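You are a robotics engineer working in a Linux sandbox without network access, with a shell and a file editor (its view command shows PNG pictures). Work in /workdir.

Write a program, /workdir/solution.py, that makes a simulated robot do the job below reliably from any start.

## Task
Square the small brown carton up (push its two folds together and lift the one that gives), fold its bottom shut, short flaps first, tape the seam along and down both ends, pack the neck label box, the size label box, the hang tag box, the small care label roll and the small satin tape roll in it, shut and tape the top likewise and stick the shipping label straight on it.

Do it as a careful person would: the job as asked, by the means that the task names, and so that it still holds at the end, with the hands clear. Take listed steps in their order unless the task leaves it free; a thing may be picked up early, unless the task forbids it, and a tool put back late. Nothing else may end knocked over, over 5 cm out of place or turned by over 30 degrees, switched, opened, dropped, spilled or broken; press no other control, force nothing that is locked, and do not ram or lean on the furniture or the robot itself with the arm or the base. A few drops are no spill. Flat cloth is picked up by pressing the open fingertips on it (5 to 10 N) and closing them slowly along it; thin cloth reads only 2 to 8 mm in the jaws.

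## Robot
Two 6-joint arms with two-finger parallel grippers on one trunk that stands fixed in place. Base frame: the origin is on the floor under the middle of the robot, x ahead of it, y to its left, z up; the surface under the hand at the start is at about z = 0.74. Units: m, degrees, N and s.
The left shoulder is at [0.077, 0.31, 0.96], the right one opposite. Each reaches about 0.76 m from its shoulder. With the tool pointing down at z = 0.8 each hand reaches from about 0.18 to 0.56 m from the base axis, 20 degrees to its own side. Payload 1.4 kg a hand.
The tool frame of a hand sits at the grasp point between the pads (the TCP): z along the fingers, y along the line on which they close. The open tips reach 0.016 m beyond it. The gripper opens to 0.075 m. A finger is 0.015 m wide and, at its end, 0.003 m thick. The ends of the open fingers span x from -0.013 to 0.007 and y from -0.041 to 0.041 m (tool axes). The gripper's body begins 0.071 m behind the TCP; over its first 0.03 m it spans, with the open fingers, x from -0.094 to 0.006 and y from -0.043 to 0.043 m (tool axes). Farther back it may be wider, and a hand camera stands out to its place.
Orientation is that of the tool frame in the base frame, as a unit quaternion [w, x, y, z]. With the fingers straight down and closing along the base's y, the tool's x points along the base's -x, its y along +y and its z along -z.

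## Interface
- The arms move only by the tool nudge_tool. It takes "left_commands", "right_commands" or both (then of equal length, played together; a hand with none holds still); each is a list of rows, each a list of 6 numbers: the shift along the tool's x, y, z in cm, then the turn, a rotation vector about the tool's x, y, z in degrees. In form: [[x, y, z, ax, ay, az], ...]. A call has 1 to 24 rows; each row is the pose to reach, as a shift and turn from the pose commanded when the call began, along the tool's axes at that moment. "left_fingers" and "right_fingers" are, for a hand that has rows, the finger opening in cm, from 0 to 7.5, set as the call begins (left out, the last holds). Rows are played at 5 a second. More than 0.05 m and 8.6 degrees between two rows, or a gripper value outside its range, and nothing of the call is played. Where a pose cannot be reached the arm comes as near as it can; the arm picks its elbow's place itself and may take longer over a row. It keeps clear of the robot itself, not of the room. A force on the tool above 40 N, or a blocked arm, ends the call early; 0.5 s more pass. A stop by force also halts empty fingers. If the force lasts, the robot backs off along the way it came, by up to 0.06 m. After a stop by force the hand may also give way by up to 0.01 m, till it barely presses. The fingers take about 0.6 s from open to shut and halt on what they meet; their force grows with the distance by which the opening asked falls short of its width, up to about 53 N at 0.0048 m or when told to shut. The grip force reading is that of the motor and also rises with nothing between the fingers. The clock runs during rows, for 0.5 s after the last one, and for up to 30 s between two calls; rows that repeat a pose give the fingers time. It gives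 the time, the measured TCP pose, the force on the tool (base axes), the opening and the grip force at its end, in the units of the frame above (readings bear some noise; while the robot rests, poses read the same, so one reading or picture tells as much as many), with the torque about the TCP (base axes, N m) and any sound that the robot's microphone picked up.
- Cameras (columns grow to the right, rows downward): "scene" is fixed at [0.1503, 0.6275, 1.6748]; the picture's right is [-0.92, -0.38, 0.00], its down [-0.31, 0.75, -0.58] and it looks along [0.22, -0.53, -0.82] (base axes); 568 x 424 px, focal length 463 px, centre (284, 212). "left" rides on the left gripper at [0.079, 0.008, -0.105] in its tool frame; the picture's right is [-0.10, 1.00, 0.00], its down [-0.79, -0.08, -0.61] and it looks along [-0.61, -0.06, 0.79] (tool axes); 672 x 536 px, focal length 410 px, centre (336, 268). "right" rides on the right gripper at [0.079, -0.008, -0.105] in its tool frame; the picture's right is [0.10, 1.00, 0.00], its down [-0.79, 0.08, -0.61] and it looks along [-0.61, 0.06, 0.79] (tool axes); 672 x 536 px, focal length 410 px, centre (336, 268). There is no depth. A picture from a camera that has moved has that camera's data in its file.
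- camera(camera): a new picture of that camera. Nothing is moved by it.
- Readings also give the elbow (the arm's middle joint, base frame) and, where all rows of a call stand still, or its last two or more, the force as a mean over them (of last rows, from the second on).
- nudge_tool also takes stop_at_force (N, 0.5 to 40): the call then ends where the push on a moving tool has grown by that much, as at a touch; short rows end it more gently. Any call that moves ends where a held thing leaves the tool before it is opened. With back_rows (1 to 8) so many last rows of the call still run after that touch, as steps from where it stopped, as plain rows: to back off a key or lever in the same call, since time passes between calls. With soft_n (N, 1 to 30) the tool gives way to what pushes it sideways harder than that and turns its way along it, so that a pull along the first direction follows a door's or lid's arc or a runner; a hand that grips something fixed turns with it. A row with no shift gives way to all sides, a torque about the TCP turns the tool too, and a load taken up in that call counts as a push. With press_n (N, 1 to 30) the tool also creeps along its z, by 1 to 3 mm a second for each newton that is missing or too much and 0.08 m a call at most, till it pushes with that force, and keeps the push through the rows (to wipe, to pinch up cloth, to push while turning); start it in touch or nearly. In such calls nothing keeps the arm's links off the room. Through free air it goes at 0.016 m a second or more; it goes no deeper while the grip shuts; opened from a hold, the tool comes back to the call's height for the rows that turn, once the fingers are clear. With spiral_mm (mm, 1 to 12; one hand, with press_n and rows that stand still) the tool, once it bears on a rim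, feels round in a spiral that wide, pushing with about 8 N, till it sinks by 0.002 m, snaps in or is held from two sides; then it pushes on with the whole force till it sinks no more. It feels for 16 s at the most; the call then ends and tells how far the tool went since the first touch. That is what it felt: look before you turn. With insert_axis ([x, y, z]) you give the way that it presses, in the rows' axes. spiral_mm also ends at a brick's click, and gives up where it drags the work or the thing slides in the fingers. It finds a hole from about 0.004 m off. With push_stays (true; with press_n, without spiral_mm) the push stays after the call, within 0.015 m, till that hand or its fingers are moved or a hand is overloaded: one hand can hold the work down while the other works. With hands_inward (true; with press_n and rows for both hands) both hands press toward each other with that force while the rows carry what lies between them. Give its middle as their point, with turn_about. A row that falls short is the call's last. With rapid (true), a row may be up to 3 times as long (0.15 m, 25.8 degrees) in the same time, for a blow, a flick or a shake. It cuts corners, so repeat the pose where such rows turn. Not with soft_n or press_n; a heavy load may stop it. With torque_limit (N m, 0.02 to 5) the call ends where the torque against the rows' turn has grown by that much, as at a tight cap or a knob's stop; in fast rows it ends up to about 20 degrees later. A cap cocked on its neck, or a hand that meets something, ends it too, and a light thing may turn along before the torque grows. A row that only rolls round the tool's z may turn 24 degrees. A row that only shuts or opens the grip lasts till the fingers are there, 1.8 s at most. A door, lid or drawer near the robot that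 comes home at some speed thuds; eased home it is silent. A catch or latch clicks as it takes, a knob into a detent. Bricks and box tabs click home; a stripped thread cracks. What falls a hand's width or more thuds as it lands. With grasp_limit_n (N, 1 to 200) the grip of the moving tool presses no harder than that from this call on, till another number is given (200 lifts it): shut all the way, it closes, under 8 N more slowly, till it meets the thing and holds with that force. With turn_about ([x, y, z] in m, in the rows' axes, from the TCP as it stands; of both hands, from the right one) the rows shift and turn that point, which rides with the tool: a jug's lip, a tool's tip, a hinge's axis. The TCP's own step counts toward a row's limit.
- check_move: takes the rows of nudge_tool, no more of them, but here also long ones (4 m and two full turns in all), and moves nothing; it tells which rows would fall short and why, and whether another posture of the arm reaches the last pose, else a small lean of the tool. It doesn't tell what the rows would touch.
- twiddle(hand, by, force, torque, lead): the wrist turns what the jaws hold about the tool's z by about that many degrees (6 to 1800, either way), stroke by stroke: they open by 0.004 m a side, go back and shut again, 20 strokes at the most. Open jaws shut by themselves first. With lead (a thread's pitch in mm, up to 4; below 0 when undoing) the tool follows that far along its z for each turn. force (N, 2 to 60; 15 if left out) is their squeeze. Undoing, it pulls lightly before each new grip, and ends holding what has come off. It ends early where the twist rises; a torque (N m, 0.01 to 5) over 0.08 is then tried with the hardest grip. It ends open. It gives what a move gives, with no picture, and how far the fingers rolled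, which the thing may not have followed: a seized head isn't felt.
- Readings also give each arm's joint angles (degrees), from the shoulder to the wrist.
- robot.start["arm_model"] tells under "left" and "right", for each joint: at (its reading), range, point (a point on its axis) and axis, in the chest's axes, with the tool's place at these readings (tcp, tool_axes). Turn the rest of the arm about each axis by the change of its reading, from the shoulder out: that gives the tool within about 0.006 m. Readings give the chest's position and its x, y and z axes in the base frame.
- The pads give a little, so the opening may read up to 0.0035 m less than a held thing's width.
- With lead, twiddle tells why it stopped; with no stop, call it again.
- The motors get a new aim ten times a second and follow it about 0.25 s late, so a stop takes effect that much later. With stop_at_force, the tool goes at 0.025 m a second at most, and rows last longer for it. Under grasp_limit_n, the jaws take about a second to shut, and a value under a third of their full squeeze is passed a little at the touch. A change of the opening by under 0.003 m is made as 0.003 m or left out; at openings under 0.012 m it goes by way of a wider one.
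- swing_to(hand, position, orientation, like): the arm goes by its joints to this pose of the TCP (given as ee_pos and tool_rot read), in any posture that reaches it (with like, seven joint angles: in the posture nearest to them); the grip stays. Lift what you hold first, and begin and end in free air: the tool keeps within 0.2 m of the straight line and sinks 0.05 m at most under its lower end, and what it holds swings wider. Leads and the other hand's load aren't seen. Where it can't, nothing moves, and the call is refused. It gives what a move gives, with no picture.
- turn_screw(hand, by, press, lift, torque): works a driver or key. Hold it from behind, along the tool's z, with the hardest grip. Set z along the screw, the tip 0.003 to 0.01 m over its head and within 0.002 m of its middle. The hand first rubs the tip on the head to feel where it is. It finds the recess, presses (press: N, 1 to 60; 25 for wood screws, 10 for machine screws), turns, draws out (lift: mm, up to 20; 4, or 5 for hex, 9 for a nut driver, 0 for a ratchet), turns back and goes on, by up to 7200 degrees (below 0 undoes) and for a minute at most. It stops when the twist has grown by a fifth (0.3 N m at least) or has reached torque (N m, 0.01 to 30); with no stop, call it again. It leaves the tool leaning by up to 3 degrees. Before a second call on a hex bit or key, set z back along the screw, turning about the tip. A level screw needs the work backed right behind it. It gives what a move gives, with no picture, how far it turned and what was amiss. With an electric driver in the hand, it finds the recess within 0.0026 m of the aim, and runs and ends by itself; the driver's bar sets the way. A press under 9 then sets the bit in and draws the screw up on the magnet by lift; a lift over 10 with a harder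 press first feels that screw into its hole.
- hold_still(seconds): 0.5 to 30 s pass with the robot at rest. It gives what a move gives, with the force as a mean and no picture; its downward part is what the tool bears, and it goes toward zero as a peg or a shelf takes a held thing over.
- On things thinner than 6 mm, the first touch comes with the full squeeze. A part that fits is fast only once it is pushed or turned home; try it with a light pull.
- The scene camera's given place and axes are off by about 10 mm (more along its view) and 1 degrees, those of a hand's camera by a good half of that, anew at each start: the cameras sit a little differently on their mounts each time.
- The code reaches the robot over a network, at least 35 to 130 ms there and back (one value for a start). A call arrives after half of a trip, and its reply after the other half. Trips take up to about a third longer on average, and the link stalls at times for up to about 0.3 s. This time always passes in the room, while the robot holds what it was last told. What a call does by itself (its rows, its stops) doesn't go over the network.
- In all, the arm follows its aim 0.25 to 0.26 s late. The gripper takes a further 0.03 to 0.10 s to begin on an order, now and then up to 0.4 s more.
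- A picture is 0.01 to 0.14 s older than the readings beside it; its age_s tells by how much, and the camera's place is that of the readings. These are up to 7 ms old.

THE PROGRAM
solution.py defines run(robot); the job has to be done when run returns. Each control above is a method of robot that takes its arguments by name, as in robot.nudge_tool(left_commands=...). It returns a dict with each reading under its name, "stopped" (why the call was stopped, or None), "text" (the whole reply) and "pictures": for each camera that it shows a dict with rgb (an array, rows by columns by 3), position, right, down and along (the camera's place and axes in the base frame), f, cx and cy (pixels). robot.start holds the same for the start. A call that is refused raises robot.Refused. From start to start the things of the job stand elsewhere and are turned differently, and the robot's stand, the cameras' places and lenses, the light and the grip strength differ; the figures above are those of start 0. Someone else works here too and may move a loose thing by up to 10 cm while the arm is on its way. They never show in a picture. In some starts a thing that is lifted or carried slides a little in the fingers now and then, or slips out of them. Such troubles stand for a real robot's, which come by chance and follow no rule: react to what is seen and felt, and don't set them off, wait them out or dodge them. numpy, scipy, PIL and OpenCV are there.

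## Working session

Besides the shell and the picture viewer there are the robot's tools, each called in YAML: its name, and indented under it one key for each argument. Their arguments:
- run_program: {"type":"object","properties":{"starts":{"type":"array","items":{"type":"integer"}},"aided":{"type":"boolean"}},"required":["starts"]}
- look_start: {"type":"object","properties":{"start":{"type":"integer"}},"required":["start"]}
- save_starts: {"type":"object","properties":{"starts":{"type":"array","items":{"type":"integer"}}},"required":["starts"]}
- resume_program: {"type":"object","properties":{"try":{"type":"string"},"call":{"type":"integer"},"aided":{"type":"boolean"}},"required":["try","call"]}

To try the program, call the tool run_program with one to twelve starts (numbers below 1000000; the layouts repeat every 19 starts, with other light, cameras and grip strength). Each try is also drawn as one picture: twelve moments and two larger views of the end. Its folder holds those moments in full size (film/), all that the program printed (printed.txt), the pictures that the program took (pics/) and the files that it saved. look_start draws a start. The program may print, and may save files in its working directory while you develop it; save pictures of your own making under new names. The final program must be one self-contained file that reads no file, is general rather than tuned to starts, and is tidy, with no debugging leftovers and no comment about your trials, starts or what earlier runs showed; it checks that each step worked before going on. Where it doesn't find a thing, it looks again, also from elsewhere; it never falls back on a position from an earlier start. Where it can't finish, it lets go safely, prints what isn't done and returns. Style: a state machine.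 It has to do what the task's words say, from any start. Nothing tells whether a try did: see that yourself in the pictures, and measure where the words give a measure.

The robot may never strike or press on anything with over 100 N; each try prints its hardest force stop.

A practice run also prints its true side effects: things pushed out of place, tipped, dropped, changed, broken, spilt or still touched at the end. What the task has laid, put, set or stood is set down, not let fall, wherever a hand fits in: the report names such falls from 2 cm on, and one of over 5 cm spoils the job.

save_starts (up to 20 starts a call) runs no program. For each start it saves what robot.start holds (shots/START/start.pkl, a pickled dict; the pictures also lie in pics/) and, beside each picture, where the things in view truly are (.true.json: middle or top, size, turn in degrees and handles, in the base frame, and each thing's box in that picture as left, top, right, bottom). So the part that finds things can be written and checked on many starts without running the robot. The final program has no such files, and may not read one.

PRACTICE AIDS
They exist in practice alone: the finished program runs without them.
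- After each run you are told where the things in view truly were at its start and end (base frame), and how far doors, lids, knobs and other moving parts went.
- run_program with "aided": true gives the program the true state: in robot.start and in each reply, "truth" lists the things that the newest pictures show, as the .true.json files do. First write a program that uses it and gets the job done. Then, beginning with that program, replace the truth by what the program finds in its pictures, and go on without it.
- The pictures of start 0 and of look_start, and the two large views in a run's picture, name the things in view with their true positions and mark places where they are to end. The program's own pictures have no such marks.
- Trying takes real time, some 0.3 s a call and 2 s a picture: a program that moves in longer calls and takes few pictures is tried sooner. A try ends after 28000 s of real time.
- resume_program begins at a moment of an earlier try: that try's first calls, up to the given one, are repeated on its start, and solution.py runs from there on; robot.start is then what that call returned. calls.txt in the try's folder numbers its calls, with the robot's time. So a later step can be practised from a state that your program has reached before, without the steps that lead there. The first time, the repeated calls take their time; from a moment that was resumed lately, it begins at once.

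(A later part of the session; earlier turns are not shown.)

View /workdir/tmp/m.png

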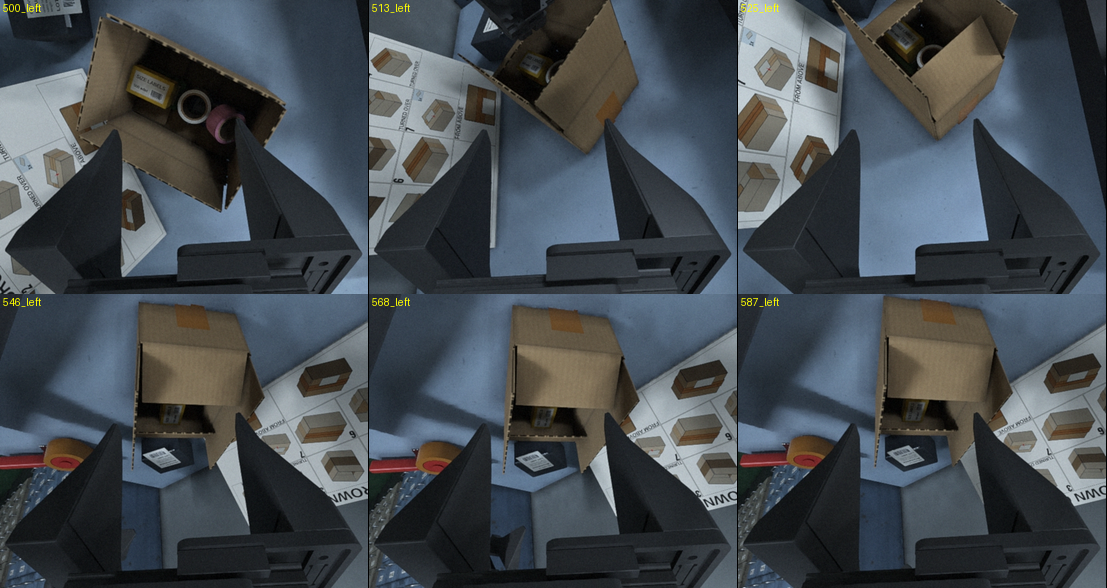

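```bash
cd /workdir && wc -l src/*.py && cat src/k_job.py
```

```text
   178 src/a_geometry.py
   207 src/b_arm.py
   163 src/c_planning.py
   137 src/d_rig.py
   324 src/e_models.py
   167 src/f_vision.py
   247 src/g_fitting.py
   244 src/h_eyes.py
   326 src/i_handling.py
   319 src/j_layout.py
   659 src/k_job.py
  2971 total
# ------------------------------------------------------------------------------------------------ the job

def require(condition, trouble):
    if not condition:
        raise Setback(trouble)


def near(thing, other, distance, angle):
    return math.dist(thing.place[:2], other.place[:2]) < distance and abs(wrap(thing.yaw - other.yaw)) < angle


class Job:
    """The state machine. A state is a method that does one step and returns the next state."""
    SETBACKS, VISITS = 5, 30
    STEPS = ('carton squared up', 'bottom shut and taped', 'goods packed', 'top shut and taped', 'label stuck on',
             'tape gun put back')

    def __init__(self, robot):
        self.rig, self.scene = Rig(robot), Scene()
        self.eyes, self.layout = Eyes(self.rig, self.scene), None
        self.arms = self.left, self.right = self.rig.arms
        self.state, self.done = self.survey, set()
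        self.setbacks, self.visits = collections.Counter(), collections.Counter()
        self.unpacked, self.taken = [good.name for good in GOODS], {}
        self.gun_home = self.fallen = None

    def run(self):
        while self.state:
            self.step()
        missing = [step for step in self.STEPS if step not in self.done]
        print('Not done: ' + '; '.join(missing) if missing else 'The job is done.')

    def step(self):
        state = self.recover if self.fallen else self.state
        name = state.__name__
        key = name, len(self.done), len(self.unpacked)
        self.visits[key] += 1
        try:
            require(self.visits[key] <= self.VISITS, 'no headway')
            self.state = state()
        except Setback as setback:
            print(f'{name}: {setback}')
            self.setbacks[key] += 1
            self.let_go()
            self.state = self.after_setback(name) if self.setbacks[key] <= self.SETBACKS else self.after_failure(name)

    def after_setback(self, name):
        """Most states look first and can simply be tried again; the others go by way of one that does."""
        detours = {self.review_tube: ('square_up', 'stand_up'), self.review_station: ('bring_to_station',),
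                   self.review_flaps: ('fold_short_flaps', 'fold_far_flap', 'fold_near_flap', 'hold_down', 'start_tape',
                                       'run_tape', 'check_tape'),
                   self.review_turn: ('turn_over', 'pack'), self.check_label: ('stick_label',)}
        return next((review for review, names in detours.items() if name in names), self.state)

    def after_failure(self, name):
        self.fallen = None
        if name == 'withdraw':
            return None
        return self.return_gun if self.gun_home and name != 'return_gun' else self.withdraw

    @property
    def carton(self):
        return self.scene['carton']

    @property
    def station(self):
        return self.layout.bottom if self.carton.stance == 'inverted' else self.layout.top

    # Moves that several states use.

    def play(self, *motions, **options):
        self.rig.play(*motions, **options)

    def move(self, goals, grip=None, past=(), rest=0):
        self.rig.travel(goals, self.scene.boxes(*past), grip, rest=rest)

    def lift(self, *arms, height=0.04):
        """Takes the push off and draws the hands up, and back if they cannot go straight up."""
        def way_out(arm):
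            T = arm.goal
            ends = [shifted(raised(T, height * up), -T[:3, 2] * height * (1 - up)) for up in (1, 0.5, 0)]
            return next((end for end in ends if arm.room(end) > 2), ends[-1])

        self.play(*(arm.to(way_out(arm), push=[ZERO]) for arm in arms))

    def approach(self, arm, thing, hover, opening):
        """Hovers over a thing, and gives its place after a last look at it."""
        other = self.rig.other(arm)
        self.move({arm: hover} if other.push.any() else {arm: hover, other: other.rest}, opening, rest=2)
        glimpsed = self.eyes.glance(thing, arm)
        seen = glimpsed or self.eyes.look(thing, [arm])
        require(near(seen, thing, 0.03, 15), f'the {thing.name} is not where it was')
        if not glimpsed:
            self.move({arm: hover}, opening)
        return seen

    def grip(self, arm, thing, T, width, hard=False):
        """Shuts the fingers gently on a thing, and then perhaps hard."""
        self.play(arm.to(raised(T, 0.025), T))
        self.play(arm.stay(5, grip=0.0), grasp_limit_n=15)
        if hard:
            self.play(arm.stay(3, grip=0.0), grasp_limit_n=200)
        require(abs(arm.width - width) < 0.007, f'the fingers did not close on the {thing.name}')
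        self.taken[arm] = thing, T

    def take_up(self, arm, held, load=None):
        """Lifts what the hand has gripped and makes sure that it has come along."""
        width, arm.held, arm.load = arm.width, held, load
        self.play(arm.to(raised(arm.goal, 0.05)))
        require(abs(arm.width - width) < 0.007, 'the thing slipped out')

    def release(self, arm, opening):
        arm.load = None
        self.play(arm.stay(1))
        self.play(arm.stay(3, grip=min(opening, OPEN)), grasp_limit_n=200)
        arm.held = None
        self.taken.pop(arm, None)

    def put(self, arm, T, past=()):
        """Sets what the hand holds down on the table."""
        width = arm.width
        self.move({arm: raised(T, 0.05)}, past=past)
        require(abs(arm.width - width) < 0.007, 'the thing slipped out')
        self.play(arm.to(raised(T, 0.002), step=0.012))
        self.release(arm, width + 0.024)
        self.lift(arm, height=0.055)

    def put_back(self, arm):
        thing, T = self.taken[arm]
        self.put(arm, T, [thing])

    def let_go(self):
        """Puts back what the hands hold, notes where a thing that has slipped out fell, and draws the hands clear."""
        for arm in self.arms:
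            with contextlib.suppress(Setback):
                if arm in self.taken and arm.width > 0.01:
                    self.put_back(arm)
            if arm in self.taken:
                thing, T = self.taken.pop(arm)
                under = arm.actual @ inverse(T) @ thing.frame
                self.fallen = self.scene.note(thing.placed((*under[:2, 3], azimuth(under[:3, 0]))))
            arm.held = arm.load = None
        with contextlib.suppress(Setback):
            self.play(*(arm.stay(3, [ZERO], min(OPEN, arm.width + 0.015)) for arm in self.arms), grasp_limit_n=200)
        for arm in self.arms:
            with contextlib.suppress(Setback):
                for _ in range(4):
                    self.lift(arm)
                    if box_gaps(*arm.balls(arm.aim), self.scene.boxes() or FIXTURES).min() > 0.005:
                        break

    def pick(self, grasp):
        """Takes a good and gives the place that it had."""
        arm, good = grasp.arm, grasp.good
        hover = raised(grasp.pose(grasp.aligned(good)), HOVER)
        good = grasp.aligned(self.approach(arm, good, hover, grasp.opening))
        T = grasp.pose(good)
        self.grip(arm, good, T, good.size[1])
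        self.take_up(arm, good.balls(T))
        return good

    def relocate(self, grasp, place):
        good = self.pick(grasp)
        self.put(grasp.arm, grasp.pose(place), [good])
        if not self.eyes.glance(self.scene.note(place), grasp.arm):
            self.eyes.look(place, [grasp.arm])

    # The states.

    def survey(self):
        for arm in self.arms:
            self.rig.synchronise(arm, 0.005)
        self.eyes.survey()
        self.rig.table = self.scene['table']
        self.layout = Layout(self.rig, self.scene)
        return self.clear_space

    def recover(self):
        """Comes first after a slip: finds the thing, and tips it over if it has come to rest on an edge."""
        thing = self.fallen = self.eyes.retrace(self.fallen)
        if not thing.edge:
            self.fallen = None
            return self.state
        arm, (hover, T, *tilts, off), flat = self.layout.tipping(thing)
        self.move({arm: hover}, OPEN)
        self.grip(arm, thing, T, thing.thickness)
        self.play(arm.along(tilts))
        self.release(arm, thing.thickness + 0.025)
        self.fallen = self.scene.note(flat)
        self.play(arm.to(off))
        return self.state

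    def clear_space(self):
        """Moves the goods out of the room that the carton and the hands need."""
        packing = replace(self.layout.spit, stance='upright')
        stowage = Stowage(self.layout, self.unpacked, packing, self.layout.keep_out(self.carton))
        for good in stowage.misplaced():
            if relocation := stowage.relocation(good):
                self.relocate(*relocation)
                return self.clear_space
            print(f'there is no better place for the {good.name} yet')
        return self.drag_blank

    def drag_blank(self):
        """Slides the flat carton to its station under the fingertips of both hands."""
        blank = self.eyes.look(self.carton, self.arms)
        if near(blank, self.layout.blank, 0.018, 6):
            return self.square_up
        route = [blank, *self.layout.route(blank)]
        ways = {arm: self.layout.dragging(arm, route) for arm in self.arms}
        self.move({arm: raised(way[0], 0.04) for arm, way in ways.items()}, 0.0)
        self.play(*(arm.to(way[0]) for arm, way in ways.items()))
        self.play(*(arm.stay(2, -4 * EZ) for arm in self.arms))
        strides = {arm: np.diff(np.array(way)[:, :3, 3], axis=0) for arm, way in ways.items()}
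        self.scene.note(route[-1])
        self.play(*(arm.along(way[1:], [2.8 * d / max(np.linalg.norm(d), 0.004) - 4 * EZ for d in strides[arm]])
                    for arm, way in ways.items()))
        self.lift(*self.arms)
        return self.drag_blank

    def square_up(self):
        """Pushes the two folds together and lifts the right one, well past square since the card springs back."""
        left, right = self.arms
        across = self.carton.toward(EY)
        tube = self.carton.placed(self.carton.place - 0.008 * across)
        guides = {left: fence_pose, right: arc_pose}
        beside = {left: shifted(fence_pose(tube, 2), 0.018 * across - 0.002 * EZ), right: arc_pose(tube, 2)}
        self.move({arm: raised(T, 0.04) for arm, T in beside.items()}, 0.0)
        self.play(*(arm.to(T, step=0.012, grip=GAUGE * (arm is right)) for arm, T in beside.items()))
        self.play(*(arm.stay(3, -3 * EZ) for arm in self.arms))
        floor = {arm: np.clip(arm.lag[2], -0.004, 0.004) for arm in self.arms}

        def swing(start, end, share=1.0):
            walls = steps(start, end, 1.5 if max(start, end) < 15 else 3)
            self.play(*(arm.along([raised(guides[arm](tube, wall), floor[arm]) for wall in walls],
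                                  [share * squeeze(arm, tube, wall) for wall in walls]) for arm in self.arms))

        def leave(start, end, share):
            swing(start, end, share)
            self.play(*(arm.to(shifted(arm.goal, 0.04 * EZ + 0.05 * arm.side * across), push=[ZERO])
                        for arm in self.arms))

        def slack():
            """How much nearer the hands are to each other than their aims, less what they bend under the push."""
            return (right.lag - left.lag) @ across - 0.0008 * right.push[:3] @ across

        self.scene.note(tube)
        self.play(left.to(raised(beside[left], floor[left] + 0.002), raised(fence_pose(tube, 2), floor[left]),
                          step=0.005, push=[ZERO, -1.5 * across]),
                  right.to(raised(arc_pose(tube, tube.wall), floor[right]), step=0.005))
        self.play(left.stay(3, -5 * across), right.stay(3, 5 * across - 2 * EZ))
        require(slack() < 0.028, 'the fingers missed a fold')
        self.play(*(arm.stay(6, squeeze(arm, tube, tube.wall)) for arm in self.arms))
        seated, stages = slack(), np.maximum((0, 14, 40), tube.wall)
        for start, end in zip(stages, stages[1:]):
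            swing(start, end)
            if not seated - 0.011 < slack() < 0.04:
                leave(end, tube.wall, 0.25)
                raise Setback('the fold did not give')
        self.scene.note(replace(tube, wall=SPRUNG))
        swing(stages[-1], OVERBEND)
        self.rig.wait(1)
        leave(OVERBEND, SPRUNG + 5, 0.0)
        return self.review_tube

    def review_tube(self):
        """Sees how far the tube has got: still flat, open, or standing."""
        lying = self.carton if self.carton.stance == 'lying' else replace(self.layout.blank, wall=SPRUNG)
        tube = self.eyes.look(self.carton, self.arms, [self.layout.stood, replace(lying, wall=8.0), lying], wall=12)
        if tube.stance != 'lying':
            return self.bring_to_station
        if tube.wall > 38:
            return self.stand_up
        if tube.wall < AJAR:
            self.scene.note(replace(tube, wall=2.0))
            return self.drag_blank
        return self.square_up

    def stand_up(self):
        """Pinches the upper bottom flap and swings the tube up to stand on its top flaps."""
        right = self.right
        entry, swing = self.layout.righting(self.carton)
        self.move({self.left: self.left.rest, right: entry[0]}, 0.06)
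        self.play(right.to(*entry[1:], step=0.02))
        self.play(right.along(padded(line(entry[-1], swing[0], 0.012), 6), grip=0.0))
        require(right.width > 0.001, 'the fingers missed the flap')
        self.scene.note(self.layout.stood)
        self.play(right.to(*swing[1:-1], step=0.018))
        self.play(right.to(swing[-1], step=0.01))
        self.play(right.stay(3, grip=0.04))
        self.play(right.to(shifted(swing[-1], EZ * 0.01 - swing[-1][:3, 2] * 0.04)))
        return self.review_tube

    def bring_to_station(self):
        """Carries the carton by its short flaps to where it is shut, and sets its corners square."""
        carton, station = self.carton, self.station
        if near(carton, station, 0.02, 6) and abs(carton.wall - 90) < 6:
            self.done.add('carton squared up')
            return self.park_gun
        lift, pull = (0.012, 2 * EZ) if carton.stance == 'upright' else (0.006, ZERO)
        self.move({arm: pinch_pose(arm, carton, HOVER) for arm in self.arms}, 0.04)
        self.play(*(arm.to(pinch_pose(arm, carton)) for arm in self.arms))
        self.play(*(arm.stay(4, grip=0.0) for arm in self.arms))
        require(min(arm.width for arm in self.arms) > 0.001, 'the fingers missed a flap')
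        self.play(*(arm.to(pinch_pose(arm, carton, lift), step=0.006, push=pull) for arm in self.arms))
        stops = [replace(station, wall=91.0)]
        if carton.wall < 80:
            stops.insert(0, sheared(self.layout.stood))
        for stop in stops:
            route = passing(self.carton, stop)
< truncated lines 324-379 >
... if self.carton.stance == 'inverted' else 105
        if carton.right < 50:
            self.press(right, RIGHT_FOLD, self.begin_fold(right, RIGHT_FOLD), 60, past_shut)
            self.rig.wait(3)
            self.play(right.along([RIGHT_FOLD.pose(carton, angle) for angle in steps(past_shut, 40, 12)], [ZERO]))
            carton = self.eyes.look(replace(carton, right=64.0), [left], wall=3, right=8, far=5, near=3)
            require(carton.right > 50, 'the right flap sprang back')
        self.press(right, LEFT_FOLD, self.begin_fold(right, LEFT_FOLD), 60, 98)
        self.play(right.to(BRIDGE.pose(carton, 100), step=0.01, push=BRIDGE.push(carton, 100)))
        self.scene.note(replace(carton, right=92.0, left=92.0))
        return self.fold_far_flap

    def fold_far_flap(self):
        """Folds the far flap over the short ones; the right hand leaves them and pins it."""
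        left, right = self.left, self.right
        carton = self.eyes.look(self.carton, [left], far=4)
        start = self.begin_fold(left, FAR_FOLD)
        self.press(left, FAR_FOLD, start, max(start, 25), 50)
        if right.push.any():
            T = raised(right.goal, 0.06)
            self.play(right.to(T, shifted(T, carton.toward((-0.02, -0.04, 0.05))), step=0.02, push=[ZERO]))
        self.press(left, FAR_FOLD, 50, 70, 93)
        self.scene.note(replace(carton, far=90.0, right=90.0, left=90.0))
        self.move({right: raised(pin_pose(carton), 0.025)}, 0.0)
        self.play(right.to(pin_pose(carton), step=0.008))
        self.play(right.stay(2, -8 * EZ))
        self.lift(left)
        return self.fold_near_flap

    def fold_near_flap(self):
        """Folds the near flap and keeps both shut with the left hand, across the seam."""
        left, right = self.left, self.right
        carton = self.eyes.look(self.carton, [left], far=8)
        require(carton.far > SHUT, 'the far flap sprang up')
        self.press(left, NEAR_FOLD, self.begin_fold(left, NEAR_FOLD), 46, 90)
        self.play(left.stay(3, -13 * EZ), right.to(raised(right.goal, 0.04), push=[ZERO]))
        carton = self.eyes.look(carton.shut(), [right], near=8, far=8)
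        require(min(carton.near, carton.far) > SHUT, 'the long flaps sprang up')
        self.scene.note(carton.shut())
        return self.start_tape

    def review_flaps(self):
        """Sees which flaps are still open after a setback."""
        carton = self.carton
        stages = (0, 0, 0, 0), (0, 64, 0, 0), (0, 64, 0, 60), (0, 85, 50, 85), (50, 85, 50, 85), (90, 90, 90, 90)
        states = [replace(carton, **dict(zip(FLAPS, stage))) for stage in stages]
        carton = self.eyes.look(carton, self.arms, states, near=12, far=12)
        if not self.swing_gun(self.layout.parked):
            return self.review_flaps
        if not self.layout.workable(carton):
            if max(carton.right, carton.left) < 25:
                return self.bring_to_station
            carton = self.slide(carton.placed(self.station.place))
        if min(carton.near, carton.far) > SHUT:
            self.scene.note(carton.shut())
            return self.hold_down
        return self.fold_far_flap if carton.far > 25 else self.fold_short_flaps

    def hold_down(self):
        """Lays the left hand across flaps that have stayed shut, as it lies after folding them."""
        T = NEAR_FOLD.pose(self.carton, 90)
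        self.move({self.left: raised(T, 0.025)}, 0.0)
        self.play(self.left.to(T, step=0.008))
        self.play(self.left.stay(3, -13 * EZ))
        return self.start_tape

    def start_tape(self):
        """Takes the gun and gets the tape to catch on the right end; else lays the gun down to begin anew."""
        right, carton = self.right, self.carton
        if not self.swing_gun(self.layout.parked):
            return self.start_tape
        gun = self.scene['tape gun']
        gun = self.approach(right, gun, raised(gun.frame @ TAPING_GRIP, 0.06), 0.05)
        self.grip(right, gun, gun.frame @ TAPING_GRIP, HANDLE, hard=True)
        gripped = self.rig.photograph(right)
        self.take_up(right, GUN_BALLS, GUN_LOAD)
        self.move({right: taping_pose(carton, *TAPE_START[0, :3])}, past=[gun])
        if gun_shift(gripped, self.rig.photograph(right)) > 28:
            print('the tape gun has slid in the fingers')
        elif any(self.catch_tape(attempt) for attempt in range(3)):
            return self.run_tape
        else:
            print('the tape has not caught')
        self.put_back(right)
        require(near(self.eyes.look(carton, [right]), carton, 0.012, 3), 'the carton has shifted')
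        return self.start_tape

    def catch_tape(self, attempt):
        """Rolls a little on the right end, higher and harder each time; backs off unless the tape is then heard."""
        higher = vec(0, 0.005, 0, 0, 0) * attempt
        start, catch = TAPE_START + higher, TAPE_CATCH * (1, 1, 1, 1 + 0.15 * attempt, 1) + higher
        self.rig.sounds.clear()
        self.roll([*start, catch[0]], 0.012)
        self.roll(catch, 0.003)
        if 'rip' not in self.rig.sounds:
            self.roll([catch[-1], *start[1::-1]], 0.012)
            return False
        return True

    def roll(self, way, step):
        self.play(rolling(self.right, self.carton, way, step))
        require(np.linalg.norm(self.right.lag) < 0.026, 'the tape gun has snagged')

    def run_tape(self):
        """Rolls the strip up the right end, along the seam and down the left end."""
        left, gun = self.left, self.scene['tape gun']
        for part in (TAPE_RISE[:3], TAPE_RISE[2:]):
            self.roll(part, 0.012)
        self.lift(left, height=0.02)
        anchor, _ = self.layout.anchor(self.carton)
        self.move({left: raised(anchor, 0.02)}, 0.0, [gun])
        self.play(left.to(anchor, step=0.008))
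        self.play(left.stay(2, ANCHOR_PUSH))
        for part in (TAPE_FALL[:4], TAPE_FALL[3:8]):
            self.roll(part, 0.007)
        on_edge = self.right.lag[2] > 0.008
        self.roll(TAPE_DETOUR if on_edge else TAPE_FALL[7:], 0.007)
        unbroken = 'snap' not in self.rig.sounds
        for part in (TAPE_CUT[:2], TAPE_CUT[1:]):
            self.roll(part, 0.007)
        self.lift(left, height=0.02)
        self.move({left: left.rest}, past=[gun])
        require(unbroken, 'the tape broke on the way')
        return self.lay_gun_down

    def lay_gun_down(self):
        if self.right in self.taken:
            self.put_back(self.right)
        return self.check_tape if self.swing_gun(self.layout.parked) else self.lay_gun_down

    def seam_taped(self, carton, arm):
        """Whether the half of the seam on the arm's side is taped; None if it cannot be seen."""
        ends = sorted((0, arm.side * LENGTH / 2))
        seam = lattice([block((-0.008, ends[0], LID), (0.008, ends[1], LID), carton.frame)], 0.008)
        return self.eyes.taped(seam, carton.toward(EX * 0.048), EZ, 0.08, arm)

    def end_taped(self, carton, arm):
        end = arm.side * (LENGTH / 2 + CARD)
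        tail = lattice([block((-0.008, end, LID - 0.034), (0.008, end, LID - 0.014), carton.frame)], 0.005)
        return self.eyes.taped(tail, carton.toward(EX * 0.048), carton.toward(EY * arm.side), 0.04, arm)

    def check_tape(self):
        carton = self.eyes.look(self.carton, self.arms)
        for arm, taped in itertools.product(self.arms, (self.seam_taped, self.end_taped)):
            require(taped(carton, arm) is not False, f'tape is missing toward the {arm.name} end')
        self.done.add('bottom shut and taped' if carton.stance == 'inverted' else 'top shut and taped')
        return self.turn_over if carton.stance == 'inverted' else self.stick_label

    def slide(self, station):
        """Slides and turns the shut carton between both hands."""
        carton = self.carton
        force = 2.5 if carton.stance == 'inverted' else 4.0
        route = passing(carton, station, turn=4.5)

        def squeeze(arm, each):
            return each.toward(unit(EX - EY)) * force * arm.side

        self.move({arm: cage_pose(arm, carton, 0.015, 0.04) for arm in self.arms}, 0.05)
        self.play(*(arm.to(cage_pose(arm, carton, 0.015), cage_pose(arm, carton), step=0.012) for arm in self.arms))
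        self.play(*(arm.stay(2, squeeze(arm, carton)) for arm in self.arms))
        self.scene.note(station)
        self.play(*(arm.along([cage_pose(arm, each) for each in route], [squeeze(arm, each) for each in route])
                    for arm in self.arms))
        self.play(*(arm.to(cage_pose(arm, station, 0.015), cage_pose(arm, station, 0.015, 0.04), push=[ZERO])
                    for arm in self.arms))
        return self.eyes.look(station, self.arms)

    def turn_over(self):
        """Lifts the carton between both hands, rolls it half a turn and sets it on its taped bottom."""
        carton = self.carton
        if not near(carton, self.layout.spit, 0.02, 8):
            self.slide(carton.placed(self.layout.spit.place))
            return self.turn_over

        def through(stages, **options):
            ways = {arm: [spit_pose(arm, carton, *stage) for stage in stages] for arm in self.arms}
            self.play(*(arm.along(way, **options) for arm, way in ways.items()))

        self.move({arm: spit_pose(arm, carton, SPIT_GRIP, 0, 0.02) for arm in self.arms}, 0.0)
        through([(SPIT_GRIP, 0, out) for out in steps(0.02, 0, 0.007)])
        self.play(*(arm.stay(3, carton.toward(-13 * EY * arm.side)) for arm in self.arms))
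        through([(height, 0) for height in steps(SPIT_GRIP, SPIT_CLEAR, 0.012)])
        self.scene.note(carton.turned_over())
        through([(SPIT_CLEAR, roll) for roll in steps(0, SPIT_ROLL, 6.9)])
        through([(height, SPIT_ROLL) for height in steps(SPIT_CLEAR, SPIT_DOWN, 0.01)])
        through([(SPIT_DOWN + 0.005, SPIT_ROLL - 5, out) for out in steps(0, 0.025, 0.01)], push=[ZERO])
        return self.review_turn

    def review_turn(self):
        """Sees where the carton stands, and by the tape on its top whether it is still bottom up."""
        carton = self.eyes.look(self.carton, self.arms)
        if len(self.unpacked) == len(GOODS):
            upright = carton.stance == 'upright'
            inverted = carton.turned_over() if upright else carton
            if all(self.seam_taped(inverted, arm) is upright for arm in self.arms):
                self.scene.note(carton.turned_over())
        return self.pack if self.carton.stance == 'upright' else self.turn_over

    def pack(self):
        """Packs the next good; one that stands awkwardly is first put down somewhere handier."""
        if not self.unpacked:
            self.done.add('goods packed')
            return self.bring_to_station
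        left, carton, good = self.left, self.carton, self.scene[self.unpacked[0]]
        stowage = Stowage(self.layout, self.unpacked, carton)
        grade, grasp = stowage.fetching(good, self.scene.boxes(good))
        if grade != stowage.DIRECT:
            relocation = stowage.relocation(good)
            require(relocation, f'the {good.name} is out of reach')
            self.relocate(*relocation)
            return self.pack
        good = self.pick(grasp)
        berthed = BERTHS[good.name].holding(good, carton)
        T, opening = grasp.pose(berthed), good.size[1] + 0.012
        way = threaded(left, shifted(T, carton.toward((0, 0.006, 0.006))), opening, left.held, carton)
        self.move({left: way[-1]}, past=[good])
        require(abs(left.width - good.size[1]) < 0.007, 'the thing slipped out')
        self.play(left.along(way[::-1] + [raised(T, 0.003), T]))
        for aside in (0.008, 0.014):
            if left.lag[2] > 0.011:
                beside = shifted(T, carton.toward(EY * aside))
                self.play(left.to(raised(T, 0.03), raised(beside, 0.03), raised(beside, 0.003), T, step=0.012))
        require(left.lag[2] < 0.011 and np.linalg.norm(left.lag) < 0.02, f'the {good.name} did not go in')
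        require(abs(left.width - good.size[1]) < 0.007, 'the thing slipped out')
        self.release(left, opening)
        del self.scene[self.unpacked.pop(0)]
        self.play(left.along(way))
        return self.review_turn

    def stick_label(self):
        """Peels the label off its feeder, lays its free end on the far flap, lets go and presses it down."""
        left, right, carton = self.left, self.right, self.carton
        station, hold = self.layout.labelling(carton)
        if station is not carton:
            self.slide(station)
            return self.stick_label
        self.move({left: left.rest})
        label = self.eyes.look(self.scene['shipping label'], [right])
        (before, pinch, *way_off), (above, laid, *way_out) = hold.peeling(label), hold.laying(carton)
        self.move({right: before}, 0.03)
        for back in (0.0, 0.004, 0.008):
            self.play(right.to(shifted(pinch, label.toward(-EX * back)), step=0.01))
            self.play(right.stay(4, grip=0.0))
            if right.width < 0.0015:
                break
            self.play(right.stay(3, grip=0.03))
        else:
            self.play(right.to(before, step=0.01))
            raise Setback('the fingers shut on the feeder')
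        self.play(right.to(*way_off, step=0.01))
        right.held = hold.balls()
        self.move({right: above, left: raised(dab_pose(carton, 0.06), 0.06)}, 0.0, [label])
        self.play(right.to(laid, step=0.01))
        self.dab(0.035)
        self.release(right, 0.015)
        self.play(right.to(*way_out, step=0.01))
        self.scene.note(stuck_label(carton))
        self.move({right: right.rest})
        for along, across in ((0, 0), (-0.036, 0.018), (-0.036, -0.018), (0.036, -0.018), (0.036, 0.018)):
            self.dab(along, across)
        self.lift(left)
        return self.check_label

    def dab(self, along, across=0.0):
        T = dab_pose(self.carton, along, across)
        self.play(self.left.to(raised(self.left.goal, 0.012), raised(T, 0.012), T, push=[ZERO]))
        self.play(self.left.stay(2, -5 * EZ))

    def check_label(self):
        """The label is on the carton, or else still on its feeder."""
        meant = self.scene.note(stuck_label(self.eyes.look(self.carton, [self.left])))
        label = self.eyes.sight(meant, [self.left])
        if not label:
            label = self.eyes.sight(Label(*self.scene['label feeder'].place), [self.right])
            require(label, 'the label is neither on the carton nor on its feeder')
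            return self.stick_label
        if near(label, meant, 0.03, 10):
            self.done.add('label stuck on')
        else:
            print('the label has stuck askew')
        return self.return_gun

    def return_gun(self):
        if not self.swing_gun(self.gun_home):
            return self.return_gun
        self.done.add('tape gun put back')
        return self.withdraw

    def withdraw(self):
        self.move({arm: arm.rest for arm in self.arms})


def run(robot):
    Job(robot).run()
```

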